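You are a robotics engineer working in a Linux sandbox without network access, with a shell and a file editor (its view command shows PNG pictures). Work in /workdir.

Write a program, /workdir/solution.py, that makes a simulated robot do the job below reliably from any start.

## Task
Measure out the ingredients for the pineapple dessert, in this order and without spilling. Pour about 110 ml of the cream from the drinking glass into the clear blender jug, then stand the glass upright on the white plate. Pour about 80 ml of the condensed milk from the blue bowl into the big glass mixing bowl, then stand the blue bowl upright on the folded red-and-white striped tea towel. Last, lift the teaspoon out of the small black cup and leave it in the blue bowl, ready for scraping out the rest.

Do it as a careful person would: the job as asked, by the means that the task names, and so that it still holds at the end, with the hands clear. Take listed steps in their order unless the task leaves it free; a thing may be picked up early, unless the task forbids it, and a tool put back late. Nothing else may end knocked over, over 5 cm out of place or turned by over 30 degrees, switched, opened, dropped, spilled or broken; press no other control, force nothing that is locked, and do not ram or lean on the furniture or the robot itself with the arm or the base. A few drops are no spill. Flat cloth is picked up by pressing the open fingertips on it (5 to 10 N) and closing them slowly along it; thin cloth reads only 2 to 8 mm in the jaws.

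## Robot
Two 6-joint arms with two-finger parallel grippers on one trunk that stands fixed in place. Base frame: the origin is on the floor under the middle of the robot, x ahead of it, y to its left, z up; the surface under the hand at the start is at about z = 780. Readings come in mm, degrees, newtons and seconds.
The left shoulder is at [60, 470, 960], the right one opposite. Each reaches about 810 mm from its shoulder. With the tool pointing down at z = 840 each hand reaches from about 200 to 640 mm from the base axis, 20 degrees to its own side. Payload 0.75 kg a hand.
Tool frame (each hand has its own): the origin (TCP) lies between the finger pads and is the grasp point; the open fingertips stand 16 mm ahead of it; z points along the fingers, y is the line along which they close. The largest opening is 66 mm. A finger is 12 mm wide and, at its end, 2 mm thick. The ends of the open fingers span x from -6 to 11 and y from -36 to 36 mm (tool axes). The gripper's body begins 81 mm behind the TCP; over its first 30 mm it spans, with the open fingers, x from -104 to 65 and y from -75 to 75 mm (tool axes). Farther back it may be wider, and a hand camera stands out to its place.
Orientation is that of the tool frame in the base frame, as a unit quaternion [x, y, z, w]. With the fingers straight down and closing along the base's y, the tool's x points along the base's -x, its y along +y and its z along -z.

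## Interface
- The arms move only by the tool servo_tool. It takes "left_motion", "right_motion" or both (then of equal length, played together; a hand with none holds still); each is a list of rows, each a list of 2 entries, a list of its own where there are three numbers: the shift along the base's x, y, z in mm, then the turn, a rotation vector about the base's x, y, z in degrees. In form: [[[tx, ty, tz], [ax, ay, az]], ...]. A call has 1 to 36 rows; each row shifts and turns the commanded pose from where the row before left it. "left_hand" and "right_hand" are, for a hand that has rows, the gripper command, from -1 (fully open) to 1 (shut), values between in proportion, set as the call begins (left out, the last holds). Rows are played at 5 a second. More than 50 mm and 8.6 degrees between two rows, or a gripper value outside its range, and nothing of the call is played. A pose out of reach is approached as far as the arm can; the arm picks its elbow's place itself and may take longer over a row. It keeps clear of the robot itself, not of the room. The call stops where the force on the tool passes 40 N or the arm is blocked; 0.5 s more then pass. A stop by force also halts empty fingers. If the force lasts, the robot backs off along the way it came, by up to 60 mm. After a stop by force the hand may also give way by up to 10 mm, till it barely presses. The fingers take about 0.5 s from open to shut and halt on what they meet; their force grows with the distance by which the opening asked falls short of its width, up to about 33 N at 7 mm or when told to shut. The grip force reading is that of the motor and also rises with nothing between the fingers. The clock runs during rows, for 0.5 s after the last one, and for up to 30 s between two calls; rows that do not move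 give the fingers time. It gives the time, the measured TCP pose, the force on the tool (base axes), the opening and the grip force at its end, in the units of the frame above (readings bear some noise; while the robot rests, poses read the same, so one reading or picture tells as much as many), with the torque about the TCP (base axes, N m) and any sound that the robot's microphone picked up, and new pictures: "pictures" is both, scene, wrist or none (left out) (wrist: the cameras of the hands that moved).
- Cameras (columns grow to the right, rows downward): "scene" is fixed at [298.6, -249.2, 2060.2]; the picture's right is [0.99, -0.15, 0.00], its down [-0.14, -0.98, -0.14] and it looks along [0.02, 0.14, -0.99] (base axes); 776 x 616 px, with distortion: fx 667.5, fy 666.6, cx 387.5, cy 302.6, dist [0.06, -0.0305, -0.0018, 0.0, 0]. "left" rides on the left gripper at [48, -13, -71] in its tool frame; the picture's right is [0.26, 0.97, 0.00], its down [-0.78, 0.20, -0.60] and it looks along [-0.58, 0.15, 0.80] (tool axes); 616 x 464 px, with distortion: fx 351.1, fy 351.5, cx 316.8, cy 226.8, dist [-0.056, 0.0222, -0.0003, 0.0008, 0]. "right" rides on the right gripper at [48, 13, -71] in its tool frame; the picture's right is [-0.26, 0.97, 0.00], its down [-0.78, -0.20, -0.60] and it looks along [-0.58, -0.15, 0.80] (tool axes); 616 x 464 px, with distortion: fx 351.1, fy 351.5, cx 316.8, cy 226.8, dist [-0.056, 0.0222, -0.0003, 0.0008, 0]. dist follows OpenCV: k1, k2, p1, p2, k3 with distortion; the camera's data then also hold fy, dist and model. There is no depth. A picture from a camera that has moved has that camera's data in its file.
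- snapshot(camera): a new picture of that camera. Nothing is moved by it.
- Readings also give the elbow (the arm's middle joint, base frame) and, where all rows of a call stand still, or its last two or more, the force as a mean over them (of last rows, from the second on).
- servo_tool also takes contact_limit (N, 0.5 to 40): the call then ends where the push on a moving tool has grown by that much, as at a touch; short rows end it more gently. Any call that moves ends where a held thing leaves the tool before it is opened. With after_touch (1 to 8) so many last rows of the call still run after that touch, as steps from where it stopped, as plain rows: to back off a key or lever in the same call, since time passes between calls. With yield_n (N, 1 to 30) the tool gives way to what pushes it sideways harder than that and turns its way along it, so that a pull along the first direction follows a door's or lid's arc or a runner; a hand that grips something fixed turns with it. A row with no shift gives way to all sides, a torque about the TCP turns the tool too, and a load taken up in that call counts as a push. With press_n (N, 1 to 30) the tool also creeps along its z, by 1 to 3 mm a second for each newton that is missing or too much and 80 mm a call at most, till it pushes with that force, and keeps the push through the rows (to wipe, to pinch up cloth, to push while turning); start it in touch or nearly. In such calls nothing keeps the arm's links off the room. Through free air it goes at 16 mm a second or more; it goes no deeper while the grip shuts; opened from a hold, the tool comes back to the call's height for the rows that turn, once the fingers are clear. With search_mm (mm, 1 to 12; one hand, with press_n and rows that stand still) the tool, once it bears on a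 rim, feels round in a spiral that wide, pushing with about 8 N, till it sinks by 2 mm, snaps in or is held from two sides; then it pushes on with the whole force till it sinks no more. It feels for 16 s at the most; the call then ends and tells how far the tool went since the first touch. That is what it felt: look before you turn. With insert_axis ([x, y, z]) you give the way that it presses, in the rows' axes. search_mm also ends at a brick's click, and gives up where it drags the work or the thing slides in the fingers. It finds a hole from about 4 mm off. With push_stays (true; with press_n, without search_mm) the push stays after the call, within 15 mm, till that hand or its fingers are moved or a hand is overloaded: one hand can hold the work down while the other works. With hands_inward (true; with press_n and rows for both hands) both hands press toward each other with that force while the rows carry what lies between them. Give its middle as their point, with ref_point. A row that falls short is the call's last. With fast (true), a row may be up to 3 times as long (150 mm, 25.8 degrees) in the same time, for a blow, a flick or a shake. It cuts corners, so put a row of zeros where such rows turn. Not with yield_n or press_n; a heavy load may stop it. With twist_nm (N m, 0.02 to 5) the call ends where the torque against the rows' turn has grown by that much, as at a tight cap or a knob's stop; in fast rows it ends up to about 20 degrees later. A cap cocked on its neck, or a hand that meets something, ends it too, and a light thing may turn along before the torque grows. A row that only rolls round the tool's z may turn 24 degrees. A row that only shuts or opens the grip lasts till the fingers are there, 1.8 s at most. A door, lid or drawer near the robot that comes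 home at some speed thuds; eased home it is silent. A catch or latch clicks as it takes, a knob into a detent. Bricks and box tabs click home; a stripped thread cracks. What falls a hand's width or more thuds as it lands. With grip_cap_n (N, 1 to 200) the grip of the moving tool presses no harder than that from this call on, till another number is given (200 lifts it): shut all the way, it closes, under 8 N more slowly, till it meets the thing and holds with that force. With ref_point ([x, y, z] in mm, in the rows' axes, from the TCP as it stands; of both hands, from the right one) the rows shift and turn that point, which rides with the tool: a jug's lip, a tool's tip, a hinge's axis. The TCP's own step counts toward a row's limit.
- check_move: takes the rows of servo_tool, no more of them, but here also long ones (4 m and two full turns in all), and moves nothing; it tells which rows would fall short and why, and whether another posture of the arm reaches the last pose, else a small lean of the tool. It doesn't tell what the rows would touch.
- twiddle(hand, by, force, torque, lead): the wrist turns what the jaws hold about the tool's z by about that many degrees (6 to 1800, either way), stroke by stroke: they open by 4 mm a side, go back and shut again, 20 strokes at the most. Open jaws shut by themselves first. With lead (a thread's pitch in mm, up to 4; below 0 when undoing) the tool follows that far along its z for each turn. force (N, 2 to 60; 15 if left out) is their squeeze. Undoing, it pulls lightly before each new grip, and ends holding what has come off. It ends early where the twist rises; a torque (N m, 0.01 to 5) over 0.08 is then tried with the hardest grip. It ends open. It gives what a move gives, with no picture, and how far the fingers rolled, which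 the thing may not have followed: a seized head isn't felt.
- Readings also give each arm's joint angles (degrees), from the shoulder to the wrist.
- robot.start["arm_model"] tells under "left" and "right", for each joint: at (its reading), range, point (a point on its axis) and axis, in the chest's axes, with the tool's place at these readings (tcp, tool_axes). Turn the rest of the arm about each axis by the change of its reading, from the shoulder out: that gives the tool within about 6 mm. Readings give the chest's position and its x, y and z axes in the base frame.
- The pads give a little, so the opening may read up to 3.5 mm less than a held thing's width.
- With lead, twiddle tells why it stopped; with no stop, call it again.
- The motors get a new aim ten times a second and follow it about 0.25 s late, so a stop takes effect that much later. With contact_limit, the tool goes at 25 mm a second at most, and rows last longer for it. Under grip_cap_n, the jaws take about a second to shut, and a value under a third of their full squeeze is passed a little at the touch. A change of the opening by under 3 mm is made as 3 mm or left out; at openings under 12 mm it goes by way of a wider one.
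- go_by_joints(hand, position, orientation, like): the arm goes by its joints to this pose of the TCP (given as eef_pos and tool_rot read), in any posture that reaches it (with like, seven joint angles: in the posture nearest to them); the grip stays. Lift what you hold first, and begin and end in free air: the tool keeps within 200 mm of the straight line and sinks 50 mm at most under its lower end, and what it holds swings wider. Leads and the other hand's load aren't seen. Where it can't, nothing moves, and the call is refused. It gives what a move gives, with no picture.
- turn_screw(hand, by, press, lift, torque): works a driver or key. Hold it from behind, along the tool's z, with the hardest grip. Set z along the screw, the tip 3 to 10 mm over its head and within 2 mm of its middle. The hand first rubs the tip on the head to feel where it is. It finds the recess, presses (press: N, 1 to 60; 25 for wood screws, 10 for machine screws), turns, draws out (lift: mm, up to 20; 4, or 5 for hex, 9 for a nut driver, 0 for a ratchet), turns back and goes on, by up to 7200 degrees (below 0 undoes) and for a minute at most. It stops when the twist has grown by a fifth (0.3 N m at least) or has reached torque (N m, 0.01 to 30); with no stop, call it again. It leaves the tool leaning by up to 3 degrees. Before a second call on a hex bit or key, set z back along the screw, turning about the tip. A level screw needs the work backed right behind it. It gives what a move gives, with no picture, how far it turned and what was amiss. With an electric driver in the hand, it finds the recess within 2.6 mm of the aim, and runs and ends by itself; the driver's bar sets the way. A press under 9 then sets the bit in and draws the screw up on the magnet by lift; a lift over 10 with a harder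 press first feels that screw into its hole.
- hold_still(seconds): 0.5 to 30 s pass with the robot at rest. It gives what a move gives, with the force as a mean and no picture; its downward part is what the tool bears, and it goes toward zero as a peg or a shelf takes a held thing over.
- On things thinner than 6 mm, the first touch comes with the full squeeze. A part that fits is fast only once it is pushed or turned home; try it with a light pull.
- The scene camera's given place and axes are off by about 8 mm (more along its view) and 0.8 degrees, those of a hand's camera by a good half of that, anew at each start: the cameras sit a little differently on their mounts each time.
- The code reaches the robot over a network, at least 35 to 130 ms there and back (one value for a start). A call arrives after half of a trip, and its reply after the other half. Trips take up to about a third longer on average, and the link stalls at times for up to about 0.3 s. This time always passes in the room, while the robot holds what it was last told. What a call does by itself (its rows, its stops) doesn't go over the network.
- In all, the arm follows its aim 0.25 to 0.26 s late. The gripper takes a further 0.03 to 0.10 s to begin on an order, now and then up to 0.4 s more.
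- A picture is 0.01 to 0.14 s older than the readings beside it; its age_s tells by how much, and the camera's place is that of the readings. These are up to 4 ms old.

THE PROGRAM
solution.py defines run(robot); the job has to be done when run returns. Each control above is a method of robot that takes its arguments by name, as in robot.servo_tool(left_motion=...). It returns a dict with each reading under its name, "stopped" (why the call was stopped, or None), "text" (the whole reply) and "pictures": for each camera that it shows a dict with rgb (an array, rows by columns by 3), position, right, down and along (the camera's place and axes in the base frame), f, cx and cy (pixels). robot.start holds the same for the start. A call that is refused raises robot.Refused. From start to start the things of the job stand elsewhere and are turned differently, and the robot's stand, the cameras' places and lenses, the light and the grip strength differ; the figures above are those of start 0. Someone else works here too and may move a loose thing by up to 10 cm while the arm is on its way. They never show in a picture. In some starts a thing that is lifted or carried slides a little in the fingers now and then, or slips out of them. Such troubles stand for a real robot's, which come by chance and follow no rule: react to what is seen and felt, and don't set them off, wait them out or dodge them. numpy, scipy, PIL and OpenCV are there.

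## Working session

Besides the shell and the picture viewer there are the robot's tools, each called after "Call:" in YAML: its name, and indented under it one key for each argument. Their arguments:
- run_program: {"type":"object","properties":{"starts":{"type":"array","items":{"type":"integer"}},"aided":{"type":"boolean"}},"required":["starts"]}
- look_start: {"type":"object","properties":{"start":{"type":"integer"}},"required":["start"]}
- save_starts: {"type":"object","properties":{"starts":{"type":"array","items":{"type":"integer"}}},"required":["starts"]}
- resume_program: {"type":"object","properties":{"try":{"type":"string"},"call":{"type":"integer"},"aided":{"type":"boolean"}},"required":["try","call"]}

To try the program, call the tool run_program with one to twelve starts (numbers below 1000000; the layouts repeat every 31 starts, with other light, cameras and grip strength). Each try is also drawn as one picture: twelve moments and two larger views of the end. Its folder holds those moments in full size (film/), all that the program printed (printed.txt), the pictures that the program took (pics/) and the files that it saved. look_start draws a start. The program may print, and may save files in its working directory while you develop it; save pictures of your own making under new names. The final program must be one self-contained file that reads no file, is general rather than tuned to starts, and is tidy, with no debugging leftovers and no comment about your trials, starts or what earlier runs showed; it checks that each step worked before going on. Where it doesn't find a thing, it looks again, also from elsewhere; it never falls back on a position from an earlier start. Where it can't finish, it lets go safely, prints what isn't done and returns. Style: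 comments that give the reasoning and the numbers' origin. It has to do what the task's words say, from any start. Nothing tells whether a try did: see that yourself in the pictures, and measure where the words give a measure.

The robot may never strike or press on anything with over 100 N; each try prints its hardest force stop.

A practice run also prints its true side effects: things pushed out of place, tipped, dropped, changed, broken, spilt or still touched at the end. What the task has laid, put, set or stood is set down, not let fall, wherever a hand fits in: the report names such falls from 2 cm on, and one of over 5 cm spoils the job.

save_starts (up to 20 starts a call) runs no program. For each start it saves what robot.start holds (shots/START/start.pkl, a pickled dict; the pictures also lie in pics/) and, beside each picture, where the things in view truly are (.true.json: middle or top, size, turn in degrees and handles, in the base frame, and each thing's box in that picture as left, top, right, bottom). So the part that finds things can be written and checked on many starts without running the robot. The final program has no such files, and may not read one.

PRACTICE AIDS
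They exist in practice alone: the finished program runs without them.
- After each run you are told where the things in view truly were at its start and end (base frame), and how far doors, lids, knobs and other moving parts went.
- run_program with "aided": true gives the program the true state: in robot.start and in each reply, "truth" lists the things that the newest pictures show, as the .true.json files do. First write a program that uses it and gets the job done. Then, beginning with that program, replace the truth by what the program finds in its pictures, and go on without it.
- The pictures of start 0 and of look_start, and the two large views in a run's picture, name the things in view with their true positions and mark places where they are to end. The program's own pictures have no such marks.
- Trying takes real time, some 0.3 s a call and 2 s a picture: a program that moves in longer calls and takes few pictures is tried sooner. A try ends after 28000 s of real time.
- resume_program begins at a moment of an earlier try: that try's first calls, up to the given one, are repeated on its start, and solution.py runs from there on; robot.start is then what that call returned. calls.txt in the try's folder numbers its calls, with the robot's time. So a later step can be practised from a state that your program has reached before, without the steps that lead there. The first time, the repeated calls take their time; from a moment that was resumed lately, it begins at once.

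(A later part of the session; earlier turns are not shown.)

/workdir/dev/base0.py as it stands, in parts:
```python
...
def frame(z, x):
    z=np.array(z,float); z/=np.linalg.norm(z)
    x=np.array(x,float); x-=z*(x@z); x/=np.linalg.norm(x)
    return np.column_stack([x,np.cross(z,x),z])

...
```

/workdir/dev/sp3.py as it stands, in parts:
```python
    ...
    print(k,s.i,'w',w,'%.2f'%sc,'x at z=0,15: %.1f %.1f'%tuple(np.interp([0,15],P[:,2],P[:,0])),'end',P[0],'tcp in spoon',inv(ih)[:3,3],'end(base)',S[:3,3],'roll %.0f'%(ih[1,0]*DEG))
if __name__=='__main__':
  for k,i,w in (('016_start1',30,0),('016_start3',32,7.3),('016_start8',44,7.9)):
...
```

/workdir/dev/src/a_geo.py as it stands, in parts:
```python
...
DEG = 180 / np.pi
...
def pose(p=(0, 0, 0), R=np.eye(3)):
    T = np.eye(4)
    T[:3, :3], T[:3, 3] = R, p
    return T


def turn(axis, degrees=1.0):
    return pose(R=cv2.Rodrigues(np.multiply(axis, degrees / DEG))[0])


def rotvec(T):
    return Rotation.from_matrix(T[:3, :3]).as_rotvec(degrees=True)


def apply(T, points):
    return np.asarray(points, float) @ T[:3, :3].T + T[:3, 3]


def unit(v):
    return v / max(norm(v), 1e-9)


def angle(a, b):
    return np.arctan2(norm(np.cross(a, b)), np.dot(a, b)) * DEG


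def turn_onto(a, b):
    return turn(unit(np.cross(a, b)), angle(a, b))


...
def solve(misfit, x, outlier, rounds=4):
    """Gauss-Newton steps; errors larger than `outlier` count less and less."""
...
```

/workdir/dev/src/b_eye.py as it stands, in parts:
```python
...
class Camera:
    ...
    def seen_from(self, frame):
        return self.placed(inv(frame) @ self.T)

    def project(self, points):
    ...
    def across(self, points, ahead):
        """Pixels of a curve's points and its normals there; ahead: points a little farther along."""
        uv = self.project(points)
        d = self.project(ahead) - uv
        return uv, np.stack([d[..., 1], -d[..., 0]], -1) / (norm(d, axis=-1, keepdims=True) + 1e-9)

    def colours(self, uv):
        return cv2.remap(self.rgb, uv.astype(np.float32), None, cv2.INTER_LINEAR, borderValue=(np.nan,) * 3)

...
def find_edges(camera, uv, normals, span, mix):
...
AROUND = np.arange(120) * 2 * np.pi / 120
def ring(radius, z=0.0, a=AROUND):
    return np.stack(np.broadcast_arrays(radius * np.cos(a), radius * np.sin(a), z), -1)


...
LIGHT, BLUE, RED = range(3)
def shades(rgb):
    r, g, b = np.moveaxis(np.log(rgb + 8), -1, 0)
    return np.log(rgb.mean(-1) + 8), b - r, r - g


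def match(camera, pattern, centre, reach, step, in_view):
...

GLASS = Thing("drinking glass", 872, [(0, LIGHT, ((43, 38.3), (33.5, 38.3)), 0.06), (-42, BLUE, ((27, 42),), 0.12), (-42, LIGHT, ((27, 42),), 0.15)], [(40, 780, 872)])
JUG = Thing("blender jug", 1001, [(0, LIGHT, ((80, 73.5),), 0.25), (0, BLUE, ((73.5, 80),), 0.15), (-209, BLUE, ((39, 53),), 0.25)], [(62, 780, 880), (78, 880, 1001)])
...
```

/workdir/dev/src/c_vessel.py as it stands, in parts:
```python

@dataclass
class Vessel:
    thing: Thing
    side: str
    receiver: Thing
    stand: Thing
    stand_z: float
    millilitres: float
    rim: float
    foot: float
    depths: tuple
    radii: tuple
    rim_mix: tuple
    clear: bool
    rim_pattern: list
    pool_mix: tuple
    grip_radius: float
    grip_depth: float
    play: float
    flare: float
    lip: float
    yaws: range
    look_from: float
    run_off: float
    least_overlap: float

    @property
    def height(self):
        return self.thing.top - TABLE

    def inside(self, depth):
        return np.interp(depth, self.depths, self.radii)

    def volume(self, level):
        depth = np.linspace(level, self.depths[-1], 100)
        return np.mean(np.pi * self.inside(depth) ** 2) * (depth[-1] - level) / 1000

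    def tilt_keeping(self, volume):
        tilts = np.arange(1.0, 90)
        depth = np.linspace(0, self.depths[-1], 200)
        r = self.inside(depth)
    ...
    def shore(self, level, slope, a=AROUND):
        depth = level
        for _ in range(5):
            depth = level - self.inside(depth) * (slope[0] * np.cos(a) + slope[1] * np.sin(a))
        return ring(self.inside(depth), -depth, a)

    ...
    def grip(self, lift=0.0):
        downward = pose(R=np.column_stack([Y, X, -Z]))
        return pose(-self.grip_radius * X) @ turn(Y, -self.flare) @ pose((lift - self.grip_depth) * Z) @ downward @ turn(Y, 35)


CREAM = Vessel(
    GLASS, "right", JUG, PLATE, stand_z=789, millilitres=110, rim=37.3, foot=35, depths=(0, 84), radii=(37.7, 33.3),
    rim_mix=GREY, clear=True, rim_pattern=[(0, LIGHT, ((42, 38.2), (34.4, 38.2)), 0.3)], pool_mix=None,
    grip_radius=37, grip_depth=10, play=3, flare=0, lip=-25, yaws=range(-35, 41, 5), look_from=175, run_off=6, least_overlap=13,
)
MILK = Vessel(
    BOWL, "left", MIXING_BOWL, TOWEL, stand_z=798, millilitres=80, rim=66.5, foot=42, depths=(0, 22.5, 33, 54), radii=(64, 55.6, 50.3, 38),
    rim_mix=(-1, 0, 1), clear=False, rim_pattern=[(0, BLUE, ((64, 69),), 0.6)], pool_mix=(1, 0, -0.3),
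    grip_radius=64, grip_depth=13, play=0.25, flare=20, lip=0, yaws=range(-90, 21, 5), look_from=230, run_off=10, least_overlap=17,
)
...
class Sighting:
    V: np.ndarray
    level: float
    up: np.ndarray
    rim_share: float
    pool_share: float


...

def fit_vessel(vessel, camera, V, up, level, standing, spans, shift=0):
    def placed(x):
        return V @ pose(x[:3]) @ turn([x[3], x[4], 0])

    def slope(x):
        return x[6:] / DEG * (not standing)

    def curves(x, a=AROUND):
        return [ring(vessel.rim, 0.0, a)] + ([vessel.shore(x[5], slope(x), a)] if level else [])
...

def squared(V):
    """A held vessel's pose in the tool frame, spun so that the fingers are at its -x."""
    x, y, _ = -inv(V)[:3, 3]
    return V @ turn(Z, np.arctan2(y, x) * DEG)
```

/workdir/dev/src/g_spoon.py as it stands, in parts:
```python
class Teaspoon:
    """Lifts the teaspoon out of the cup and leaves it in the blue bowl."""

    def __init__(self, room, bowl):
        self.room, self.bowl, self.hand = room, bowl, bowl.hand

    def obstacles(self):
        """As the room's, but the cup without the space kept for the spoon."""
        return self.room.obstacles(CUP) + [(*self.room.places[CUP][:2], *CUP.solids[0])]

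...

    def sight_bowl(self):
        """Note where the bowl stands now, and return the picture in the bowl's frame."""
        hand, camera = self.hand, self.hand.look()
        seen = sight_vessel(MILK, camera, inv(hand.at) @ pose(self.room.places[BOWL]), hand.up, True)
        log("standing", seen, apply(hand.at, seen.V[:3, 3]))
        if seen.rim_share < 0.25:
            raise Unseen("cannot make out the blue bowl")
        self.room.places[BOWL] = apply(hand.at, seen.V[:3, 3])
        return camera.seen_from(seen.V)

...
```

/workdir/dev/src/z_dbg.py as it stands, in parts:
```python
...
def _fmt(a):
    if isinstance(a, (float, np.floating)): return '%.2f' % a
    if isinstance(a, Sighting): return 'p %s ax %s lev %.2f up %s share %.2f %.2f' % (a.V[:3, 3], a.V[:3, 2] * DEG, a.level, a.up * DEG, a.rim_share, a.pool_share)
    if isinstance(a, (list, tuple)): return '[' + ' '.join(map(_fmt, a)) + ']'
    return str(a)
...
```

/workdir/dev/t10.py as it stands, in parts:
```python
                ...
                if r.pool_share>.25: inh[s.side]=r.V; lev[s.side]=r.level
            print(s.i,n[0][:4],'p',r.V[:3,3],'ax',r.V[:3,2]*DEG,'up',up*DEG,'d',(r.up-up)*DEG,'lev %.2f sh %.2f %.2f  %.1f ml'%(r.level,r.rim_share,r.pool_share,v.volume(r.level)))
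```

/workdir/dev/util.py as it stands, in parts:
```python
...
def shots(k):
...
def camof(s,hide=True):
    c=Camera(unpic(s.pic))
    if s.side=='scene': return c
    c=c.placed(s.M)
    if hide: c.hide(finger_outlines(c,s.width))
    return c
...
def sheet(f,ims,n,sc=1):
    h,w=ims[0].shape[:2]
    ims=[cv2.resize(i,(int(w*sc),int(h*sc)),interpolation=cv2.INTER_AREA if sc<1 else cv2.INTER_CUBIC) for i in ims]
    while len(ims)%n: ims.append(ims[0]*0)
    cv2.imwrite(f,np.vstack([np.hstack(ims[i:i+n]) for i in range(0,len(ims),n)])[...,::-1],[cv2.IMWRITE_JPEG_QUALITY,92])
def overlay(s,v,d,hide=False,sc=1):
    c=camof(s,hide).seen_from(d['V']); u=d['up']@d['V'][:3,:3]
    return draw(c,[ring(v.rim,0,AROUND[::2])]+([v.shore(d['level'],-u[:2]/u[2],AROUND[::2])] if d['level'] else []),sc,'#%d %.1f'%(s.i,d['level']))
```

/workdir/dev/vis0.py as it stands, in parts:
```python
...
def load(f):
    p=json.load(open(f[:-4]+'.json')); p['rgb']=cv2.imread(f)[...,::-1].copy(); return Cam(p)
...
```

```bash
cd /workdir/dev; cp src/c_vessel.py old/c_vessel_v2.py; python3 - <<'E'
p='src/c_vessel.py'; s=open(p).read()
a=s.index('@dataclass\nclass Sighting'); b=s.index('def squared')
s=s[:a]+'''@dataclass
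class Sighting:
    """A vessel's pose, its level and the vertical, and how much of rim and shore bears them out."""

    V: np.ndarray
    level: float
    up: np.ndarray
    rim_share: float
    pool_share: float


def seen_inside(vessel, camera, points):
    """Which of these points on the wall face the camera with their inner side."""
    flare = (vessel.inside(-points[:, 2] - 2) - vessel.inside(2 - points[:, 2])) / 4
    to_camera = camera.T[:3, 3] - points
    inward = -(to_camera[:, :2] * points[:, :2]).sum(1) / norm(points[:, :2], axis=1)
    return (inward + flare * to_camera[:, 2]) / norm(to_camera, axis=1) > 0.06 + 0.4 * flare


def rim_votes(vessel, camera, poses, a):
    """For each pose and each point round the rim: from -1 to 1, how much it looks like the rim."""
    shade, band, beside, sign, full = vessel.rim_look

    def at(radius):
        points = ring(radius, a=a) @ poses[:, :3, :3].transpose(0, 2, 1) + poses[:, None, :3, 3]
        return sign * shades(camera.colours(camera.project(points)))[shade]

    return np.nan_to_num(np.clip((np.max([at(r) for r in band], 0) - np.max([at(r) for r in beside], 0)) / full, -1, 1))


def find_rim(vessel, camera, V, about, spread):
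    """Search round the pose V: many trial poses, shifted and turned in the frame `about` by up to
    spread, of which the best are tried again with less scatter."""
    random = np.random.default_rng(0)
    x = random.uniform(-1, 1, (8000, 6))
    for scatter in (0.2, 0.12, 0.06, 0.03, 0):
        moves = np.tile(np.eye(4), (len(x), 1, 1))
        moves[:, :3, 3], moves[:, :3, :3] = (x * spread)[:, :3], Rotation.from_rotvec((x * spread)[:, 3:], degrees=True).as_matrix()
        poses = about @ moves @ inv(about) @ V
        order = np.argsort(0.02 * (x**2).sum(1) - rim_votes(vessel, camera, poses, AROUND[::3]).mean(1))
        x = np.repeat(x[order[:50]], 40, axis=0) + scatter * random.normal(size=(2000, 6)) * (np.arange(2000) % 40 > 0)[:, None]
    return poses[order[0]]


def fit_vessel(vessel, camera, V, up, level, standing, shift=0):
    """Fit rim and, if level is given, shore to the edges in the picture; the shore starts moved by shift.

    The unknowns are the vessel's shift and tilt, the level, and the pool's slope in the vessel.
    """

    def placed(x):
        return V @ pose(x[:3]) @ turn([x[3], x[4], 0])

    def slope(x):
        return x[6:] / DEG * (not standing)

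    def curves(x, a=AROUND):
        return [ring(vessel.rim, 0.0, a)] + ([vessel.shore(x[5], slope(x), a)] if level else [])

    def off_level(x):
        u = up @ placed(x)[:3, :3]
        return (u[:2] / u[2] + slope(x)) * DEG * bool(standing or level)

    def off_pads(x):  # the pads' middle plane lies 2.8 mm inside the rim's edge
        _, _, lean, aside = placed(x)[1]
        return (aside - vessel.rim * np.sqrt(1 - lean**2) + 2.8) / vessel.play * (not standing)

    x = np.r_[np.zeros(5), level or 0, 0, 0]
    x[6:] = -off_level(x)
    guess = x.copy()
    pixels_per_mm = camera.f[0] / norm(V[:3, 3] - camera.T[:3, 3])
    for span in np.maximum(np.array([2, 1.2, 0.7, 0.5]) * pixels_per_mm, 2):
        eye, edges = camera.seen_from(placed(x)), []
        looks = [(vessel.rim_mix, 0, vessel.clear), (vessel.pool_mix, shift, False)]
        for points, ahead, (mix, moved, all_round) in zip(curves(x), curves(x, AROUND + 0.01), looks):
            uv, normals = eye.across(points + moved, ahead + moved)
            found, strength = find_edges(eye, uv, -normals, span, mix)
            good = strength > max(2.0, 0.2 * np.percentile(strength, 90))
            good &= seen_inside(vessel, eye, points - 2 * Z) | all_round
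            edges.append((found, normals * good[:, None], good))

        def misfit(x):  # edges in pixels, and what was expected in units of its likely error
            eye = camera.seen_from(placed(x))
            off_edges = [((eye.project(P) - found) * normals).sum(1) for P, (found, normals, _) in zip(curves(x), edges)]
            return np.concatenate(off_edges + [(x - guess) / P_GUESS, off_level(x) / (P_STAND if standing else P_LEVEL), [off_pads(x) * P_PAD]])

        outlier = np.r_[[span / 4] * len(AROUND) * len(edges), [np.inf] * 11]
        x, shift = solve(misfit, solve(misfit, x, 8 * outlier, 2), outlier), 0
    borne_out = np.array([good for _, _, good in edges]) & (np.abs(misfit(x)[:-11].reshape(len(edges), -1)) < 1)
    borne_out[0] &= rim_votes(vessel, camera, placed(x)[None], AROUND)[0] > 0.3
    return Sighting(placed(x), x[5], unit(placed(x)[:3, :3] @ np.r_[-slope(x), 1]), *np.r_[borne_out.mean(1), 0][:2])
P_GUESS, P_STAND, P_LEVEL, P_PAD = 10, 3, 1, 0.5


def find_shore(vessel, camera, V, up, levels):
    """The level, and a shift for the uncertain tilt, at which a pool of even colour ends in an edge."""
    eye = camera.seen_from(V)
    u = up @ V[:3, :3]
    shifts = np.mgrid[-8:9, -8:9, :1].reshape(3, -1).T[:, None]
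    best = (-np.inf, levels[0], np.zeros(3))
    for level in np.arange(*levels):
        points = vessel.shore(level, -u[:2] / u[2], AROUND[::2])
        points = points[seen_inside(vessel, eye, points)]
        if not len(points):
            continue
        core, inner, outer = (eye.colours(eye.project(points * [k, k, 1] + shifts)) for k in (0.8, 0.975, 1.025))
        contrast = norm(inner - outer, axis=2) if vessel.pool_mix is None else (inner - outer) @ vessel.pool_mix
        uneven = np.nan_to_num(norm(inner - core, axis=2)) - 10
        score = np.nan_to_num(np.clip(contrast / 30, -1, 1) - np.clip(uneven / 30, 0, 1)).sum(1)
        best = max(best, (score.max(), level, shifts[score.argmax(), 0]), key=lambda b: b[0])
    return best[1:]


def sight_vessel(vessel, camera, V, up, standing, levels=None):
    """Find a vessel expected at V and, if a range of levels is given, its level; all in the tool frame."""
    if standing:
        centre, _ = max((match(camera.seen_from(V), vessel.thing.pattern, z * Z, 130, 2, 1) for z in range(-16, 17, 4)), key=lambda m: m[1])
        fits = [fit_vessel(vessel, camera, find_rim(vessel, camera, G, G, (10, 10, 16, 3, 3, 0)), up, None, True) for G in (V, V @ pose(centre))]
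        seen = max(fits, key=lambda fit: fit.rim_share)
    else:  # it can slide between the pads and swivel about them, but hardly leave their plane
        seen = fit_vessel(vessel, camera, find_rim(vessel, camera, V, np.eye(4), (10, 2, 10, 6, 16, 6)), up, None, False)
    if levels is None:
        return seen
    levels = max(levels[0], 14), min(levels[1], vessel.depths[-1] - 2)
    level, shift = find_shore(vessel, camera, seen.V, up, levels)
    seen = fit_vessel(vessel, camera, seen.V, up, level, standing, shift)
    if angle(seen.up, up) > 10 or not levels[0] - 2 < seen.level < levels[1] + 2:
        seen.pool_share = 0
    return seen


'''+s[b:]
s=s.replace("    rim_pattern: list\n","    rim_look: tuple\n")
s=s.replace("rim_pattern=[(0, LIGHT, ((42, 38.2), (34.4, 38.2)), 0.3)]","rim_look=(LIGHT, (37.6, 38.8), (34.6, 42), -1, 0.3)")
s=s.replace("rim_pattern=[(0, BLUE, ((64, 69),), 0.6)]","rim_look=(BLUE, (64.5,), (68.5,), 1, 0.6)")
open(p,'w').write(s)
E
cat > reg.py <<'E'
# regression of the vessel estimator on recorded pictures
from util import *
import util, multiprocessing as mp
NAME={'right':'drinking glass','left':'blue bowl'}
def cases(k):
    out=[]
    for s in shots(k):
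        for n in s.notes:
            if n[0] in('standing','held') and isinstance(n[1][0],dict): out.append((k,s,n[0],n[1][0]))
    return out
def work(k):
    rng=np.random.default_rng(1); res=[]; lean={'left':np.eye(4),'right':np.eye(4)}; inh={}
    for k,s,kind,d in cases(k):
        v=CREAM if s.side=='right' else MILK; t=s.truth.get(NAME[s.side]); t0=time.time(); up=(s.T@lean[s.side])[2,:3]
        if kind=='standing':
            if t: c=np.array(t['centre'])+[0,0,v.height/2]; V=inv(s.T@lean[s.side])@pose(c+rng.uniform(-5,5,3))
            else: V=d['V']
            gauge=s.width>60 and 'sight_bowl' not in s.where
            r=sight_vessel(v,camof(s),V,up,True,(0,99) if gauge else None); inh[s.side]=inv(v.grip())
            if gauge and r.pool_share>.4 and r.rim_share>.5: lean[s.side]=turn_onto(r.up,s.T[2,:3])
        else:
            r=sight_vessel(v,camof(s),inh.get(s.side,inv(v.grip())),up,False,(0,99))
            if r.rim_share>.18 and r.pool_share>.22: inh[s.side]=squared(r.V)
        err=apply(s.T,r.V[:3,3])-np.array(t['centre'])-[0,0,v.height/2] if t else np.zeros(3)
        res.append(dict(k=k,i=s.i,side=s.side,kind=kind,r=r.__dict__,err=err,dup=(r.up-up)*DEG,lean=rotvec(lean[s.side]),rng=norm(r.V[:3,3]-s.M[:3,3]),t=time.time()-t0,w=s.width))
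    return res
if __name__=='__main__':
    with mp.Pool(2) as p: R=sum(p.map(work,sys.argv[1:],1),[])
    pickle.dump(R,open('reg.pkl','wb'))
    for e in R:
        r=e['r']; v=CREAM if e['side']=='right' else MILK
        print(e['k'][2:].replace('start',''),e['i'],e['side'][0],e['kind'][:4],'%3.0f'%e['rng'],'err',e['err'].round(),'sh %.2f %.2f'%(r['rim_share'],r['pool_share']),('lev %.1f'%r['level']+' dup %s'%e['dup']) if r['level'] else '',('p %s ax %s'%(r['V'][:3,3],r['V'][:3,2]*DEG)) if e['kind']=='held' else '')
    print('time',np.mean([e['t'] for e in R]))
E
export OMP_NUM_THREADS=1 OPENBLAS_NUM_THREADS=1; time python3 reg.py 017_start1 017_start12 017_start16 > reg.txt; cat reg.txt
```

```text
7_1 9 r stan 284 err [-3. 14.  4.] sh 0.82 1.00 lev 40.7 dup [-4.7  2.1 -1.3] 
7_1 15 r stan 329 err [-8. 16. -2.] sh 0.69 0.64 lev 38.5 dup [-1.5  0.2 -0.4] 
7_1 18 r stan 206 err [2. 6. 8.] sh 0.87 1.00 lev 41.3 dup [ 2.  -0.2  0.8] 
7_1 21 r stan 132 err [ 4. -6.  6.] sh 0.50 0.00  
7_1 23 r stan 117 err [ 5. -7.  6.] sh 0.63 0.00  
7_1 25 r stan  88 err [ 7. -9.  5.] sh 0.37 0.00  
7_1 29 r held  91 err [  9. -12.   6.] sh 0.17 0.33 lev 42.2 dup [0.1 0.3 0. ] p [ 3.9 36.  -4.4] ax [ 29.6   3.7 -48.9]
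7_1 35 r held  91 err [-4. -9.  5.] sh 0.15 0.19 lev 33.5 dup [0.5 0.  0.3] p [ 4.4 36.8 -3.7] ax [ 27.5   5.9 -49.9]
7_1 38 r held  93 err [ 14. -10.   5.] sh 0.14 0.38 lev 42.3 dup [0.4 0.1 0.2] p [ 3.7 36.6 -2.1] ax [ 25.    4.7 -51.4]
7_1 43 r held  93 err [13. -9.  5.] sh 0.14 0.35 lev 42.4 dup [0.4 0.1 0.2] p [ 3.7 36.5 -2. ] ax [ 25.    4.1 -51.4]
7_1 46 r held  93 err [ 13. -10.   4.] sh 0.13 0.38 lev 42.4 dup [0.4 0.1 0.2] p [ 3.7 36.5 -2. ] ax [ 24.9   4.1 -51.4]
7_12 9 r stan 293 err [-4. -4. -6.] sh 0.63 1.00 lev 27.5 dup [1.2 0.4 0.5] 
7_12 12 r stan 134 err [-2. -1. -1.] sh 0.93 0.80 lev 30.3 dup [-0.6  0.3 -0.2] 
7_12 18 r stan 292 err [-4. -4. -7.] sh 0.65 0.72 lev 26.5 dup [ 0.3 -1.7  0. ] 
7_12 21 r stan 178 err [-3. -0. -3.] sh 0.90 0.80 lev 29.5 dup [0.1 1.5 0.1] 
7_12 23 r stan 204 err [-5.  2. -3.] sh 0.94 0.60 lev 29.8 dup [-0.7 -0.1 -0.7] 
7_12 26 r stan 214 err [-2. -2. -3.] sh 0.85 0.99 lev 29.7 dup [0.5 0.3 0.2] 
7_12 32 r stan 292 err [-3. -4. -6.] sh 0.83 1.00 lev 27.8 dup [ 0.7 -0.1  0.2] 
7_12 35 r stan 133 err [-2. -1. -1.] sh 0.90 0.78 lev 30.4 dup [-0.9  0.  -0.3] 
7_12 39 r stan 133 err [-2.  2. -1.] sh 0.50 0.00  
7_12 42 r stan 106 err [-2.  2. -1.] sh 0.57 0.00  
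7_12 44 r stan  78 err [-1.  2. -1.] sh 0.41 0.00  
7_12 47 r stan  74 err [-1.  2. -1.] sh 0.34 0.00  
7_12 51 r held  76 err [ 0. -1. -1.] sh 0.14 0.42 lev 28.2 dup [-0.1  0.2 -0.1] p [ 3.9 36.  -8.6] ax [ 27.2   4.3 -50.2]
7_12 54 r held  75 err [-0. -2. -2.] sh 0.13 0.43 lev 28.9 dup [-0.5  0.5 -0.3] p [ 4.1 36.1 -9.1] ax [ 27.4   3.8 -50.2]
7_12 57 r held  75 err [ 1. -1. -1.] sh 0.14 0.43 lev 28.7 dup [-0.4  0.4 -0.2] p [ 4.  36.  -8.8] ax [ 27.6   3.8 -50.1]
7_12 59 r held  75 err [-0. -1. -1.] sh 0.13 0.53 lev 29.7 dup [ 0.3 -0.5  0.2] p [ 3.8 35.9 -8.9] ax [ 26.2   2.7 -50.9]
7_12 83 r stan 294 err [-2. -5. -5.] sh 0.84 1.00 lev 28.3 dup [ 0.2 -0.   0. ] 
7_12 85 r stan 138 err [-1. -1. -1.] sh 0.88 0.62 lev 30.7 dup [-0.1  0.1 -0. ] 
7_12 91 r stan 291 err [-2. -5. -5.] sh 0.68 0.83 lev 28.2 dup [-0.6 -0.5 -0.2] 
7_12 94 r stan 169 err [-2. -1. -2.] sh 0.85 0.95 lev 30.1 dup [0.5 0.6 0.2] 
7_12 98 r stan  90 err [-1.  2. -0.] sh 0.67 0.00  
7_12 100 r stan  71 err [-1.  2. -0.] sh 0.38 0.00  
7_12 108 r stan 293 err [-2. -4. -5.] sh 0.82 1.00 lev 28.3 dup [ 0.1 -0.1  0. ] 
7_12 110 r stan 140 err [-1. -1. -1.] sh 0.81 0.69 lev 30.6 dup [0.1 0.2 0. ] 
7_12 116 r stan 294 err [-3. -6. -7.] sh 0.73 0.80 lev 26.3 dup [-2.2 -1.5 -0.7] 
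7_12 122 r stan 226 err [-4. -2. -3.] sh 0.60 0.69 lev 28.8 dup [3.1 0.9 0.9] 
7_12 125 r stan 136 err [-2.  2. -3.] sh 0.62 0.49 lev 30.5 dup [-1.  -0.1 -0.5] 
7_12 128 r stan 149 err [-2. -0. -2.] sh 0.90 0.82 lev 30.4 dup [0.1 0.6 0.1] 
7_12 136 r stan 127 err [-1.  2. -0.] sh 0.50 0.00  
7_12 139 r stan 107 err [-1.  3. -1.] sh 0.64 0.00  
7_12 141 r stan  76 err [-1.  3. -1.] sh 0.35 0.00  
7_12 145 r held  78 err [ 1. -1. -1.] sh 0.14 0.49 lev 29.5 dup [ 0.2 -0.2  0.2] p [ 3.2 35.9 -5.8] ax [ 29.1   2.9 -49.3]
7_12 152 r held  78 err [-2. -0. -2.] sh 0.15 0.50 lev 29.7 dup [-0.2  0.1 -0.1] p [ 3.3 36.  -5.8] ax [ 29.2   2.9 -49.2]
7_12 170 r stan 289 err [-1. -6. -6.] sh 0.85 0.86 lev 29.3 dup [-0.3  0.1 -0.1] 
7_12 173 r stan 205 err [-5. -1. -1.] sh 0.78 0.41 lev 30.7 dup [-1.1 -0.1 -0.9] 
7_12 178 r stan 348 err [-5. -4. -8.] sh 0.74 0.55 lev 27.8 dup [ 1.3 -0.   1. ] 
7_12 181 r stan 330 err [-8.  4. -0.] sh 0.89 0.34 lev 29.2 dup [-0.5 -0.3 -0.6] 
7_12 186 r stan 332 err [-7.  0. -1.] sh 0.16 0.11 lev 68.6 dup [-0.9 -2.4 -0.7] 
7_12 198 r stan 294 err [-8.  7. -4.] sh 0.20 0.00 lev 0.4 dup [-0.2 -1.   0. ] 
7_12 204 r stan 303 err [-6.  2. -4.] sh 0.56 0.28 lev 28.6 dup [-0.1 -1.   0.1] 
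7_12 210 r stan 294 err [-7.  4. -1.] sh 0.50 0.31 lev 29.4 dup [-0.2 -0.7 -0.1] 
7_12 222 r stan 284 err [-6. -1.  3.] sh 0.17 0.00 lev 9.7 dup [0.9 1.5 1.1] 
7_12 228 r stan 304 err [-6.  3. -4.] sh 0.55 0.28 lev 28.6 dup [-0.2 -1.  -0. ] 
7_12 234 r stan 294 err [-7.  4. -1.] sh 0.47 0.31 lev 29.4 dup [-0.2 -0.7 -0.1] 
7_12 246 r stan 277 err [-4. -7.  7.] sh 0.15 0.00 lev 0.0 dup [0.6 1.1 0.6] 
7_12 252 r stan 304 err [-7.  2. -4.] sh 0.56 0.23 lev 29.4 dup [-0.2 -0.5 -0.2] 
7_12 258 r stan 293 err [-7.  3. -0.] sh 0.52 0.32 lev 29.2 dup [-0.2 -0.9  0. ] 
7_12 270 r stan 287 err [-6. -0.  2.] sh 0.20 0.00 lev 0.7 dup [ 0.7 -0.3  1.3] 
7_12 276 r stan 304 err [-6.  2. -4.] sh 0.55 0.25 lev 28.6 dup [-0.1 -1.   0.1] 
7_12 282 r stan 294 err [-8.  4. -0.] sh 0.51 0.29 lev 29.3 dup [-0.2 -0.8 -0.1] 
7_16 9 r stan 304 err [ -3. -11. -21.] sh 0.31 0.72 lev 24.2 dup [ 7.4 -4.5  2.9] 
7_16 11 r stan 128 err [-5.  2. -7.] sh 0.72 0.94 lev 33.5 dup [ 3.2 -1.2  1.2] 
7_16 17 r stan 291 err [ -5. -12. -14.] sh 0.57 0.74 lev 28.4 dup [ 0.9 -2.3  0.2] 
7_16 20 r stan 177 err [ -6.  -2. -10.] sh 0.89 0.79 lev 32.6 dup [-0.1  1.9  0. ] 
7_16 23 r stan 175 err [-4. -3. -8.] sh 0.87 1.00 lev 33.0 dup [-0.7  0.1 -0.3] 
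7_16 26 r stan 142 err [-5.  7. -8.] sh 0.69 0.00  
7_16 30 r stan 106 err [-4.  9. -6.] sh 0.57 0.00  
7_16 33 r stan  79 err [-4. 12. -5.] sh 0.33 0.00  
7_16 38 r stan  79 err [-4. 12. -5.] sh 0.31 0.00  
7_16 43 r stan  77 err [-4. 11. -3.] sh 0.26 0.00  
7_16 47 r held  87 err [ 1.  5. -8.] sh 0.06 0.32 lev 33.2 dup [0.2 0.3 0.1] p [ 5.5 38.6 -0.5] ax [ 34.    7.  -45.6]
7_16 50 r held  84 err [-3.  0. -8.] sh 0.08 0.44 lev 33.1 dup [-0.   0.1 -0. ] p [ 3.1 36.3 -3.7] ax [ 28.5   3.3 -49.6]
7_16 53 r held  85 err [-4. -1. -8.] sh 0.07 0.49 lev 33.1 dup [-0.1 -0.1 -0.1] p [ 3.2 36.5 -3.3] ax [ 27.3   3.3 -50.3]
7_16 55 r held  85 err [-5. -1. -8.] sh 0.07 0.44 lev 33.0 dup [ 0.  -0.1  0. ] p [ 3.3 36.5 -3.2] ax [ 27.    3.3 -50.4]
time 0.8403929583231609
real	0m45.310s
user	1m3.679s
sys	0m1.010s
```

```bash
cd /workdir/dev; cat > rv.py <<'E'
from util import *
R=pickle.load(open('reg.pkl','rb')); ims=[]; C={}
for a in sys.argv[3:]:
    k,i=a.split(':'); C[k]=C.get(k) or {s.i:s for s in shots(k)}; s=C[k][int(i)]; e=[e for e in R if e['k']==k and e['i']==int(i)][0]
    im=overlay(s,CREAM if s.side=='right' else MILK,e['r'],True,1.5)
    if e['kind']=='held': im=im[:520,404:] if s.side=='right' else im[:520,:520]
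    im=im.copy(); cv2.putText(im,a,(5,im.shape[0]-10),0,.6,(255,255,0),2); ims.append(im)
sheet('s.jpg',ims,int(sys.argv[1]),float(sys.argv[2]))
E
python3 rv.py 3 1 017_start1:29 017_start1:35 017_start1:38 017_start16:47 017_start16:53 017_start12:54
```

```text
(no output)
```

View /workdir/dev/s.jpg

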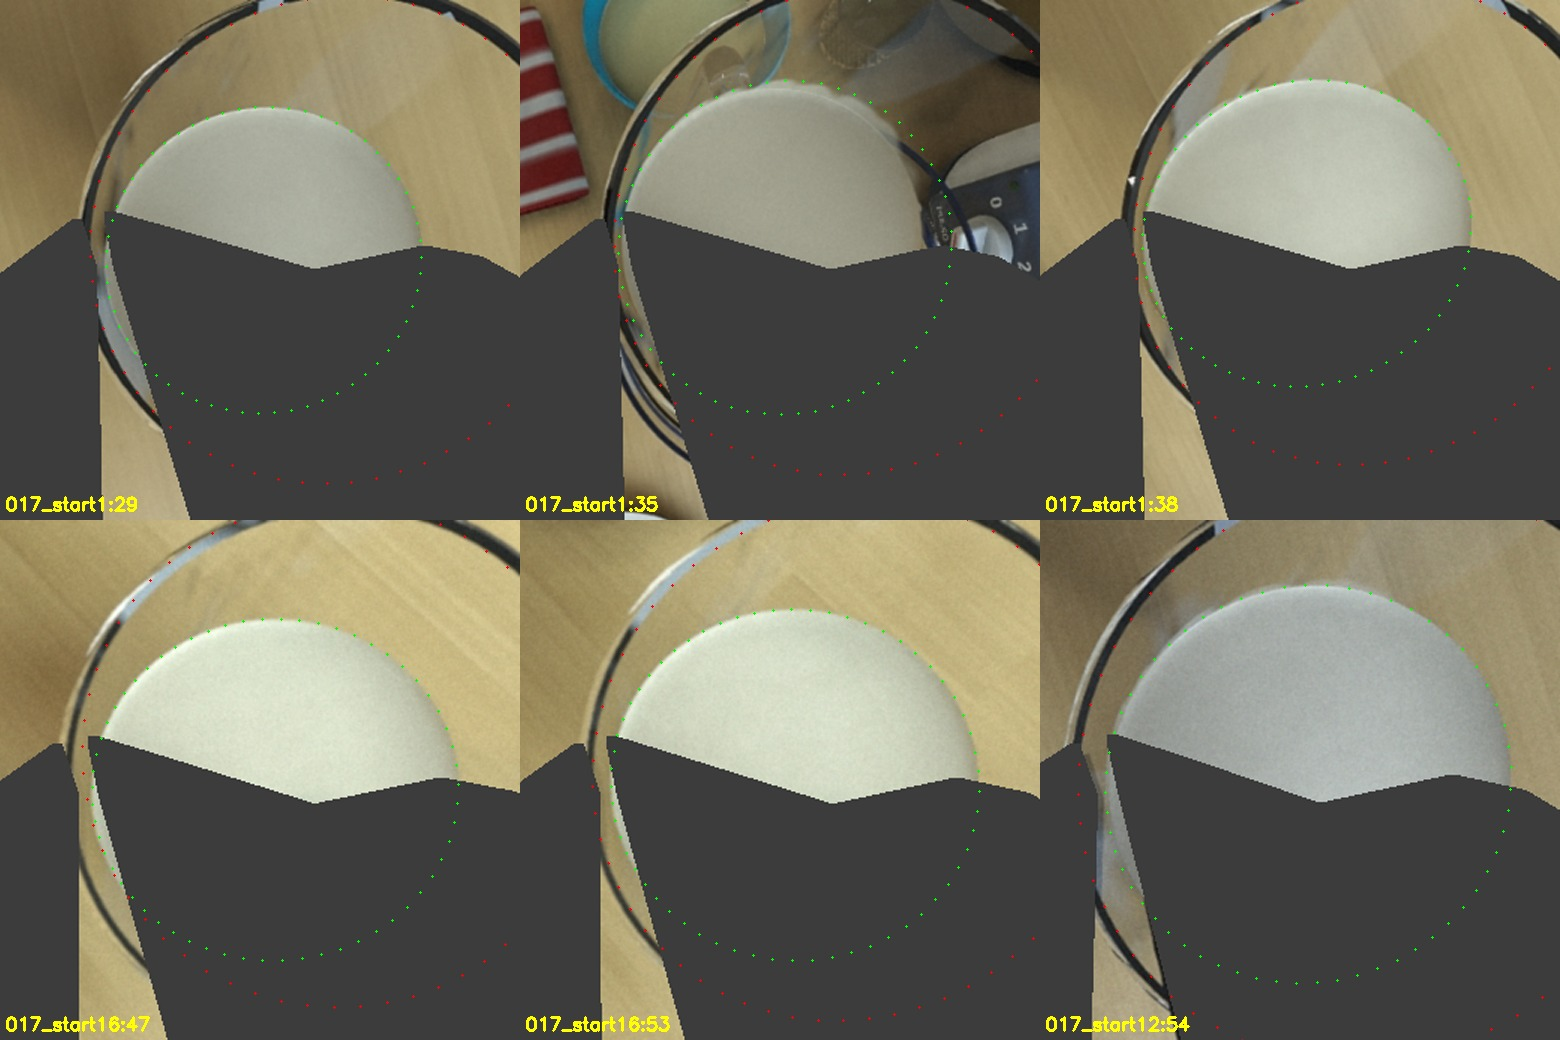

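```bash
cd /workdir/dev; python3 rv.py 3 .55 017_start12:186 017_start12:198 017_start12:222 017_start12:173 017_start12:204 017_start16:9
```

```text
(no output)
```

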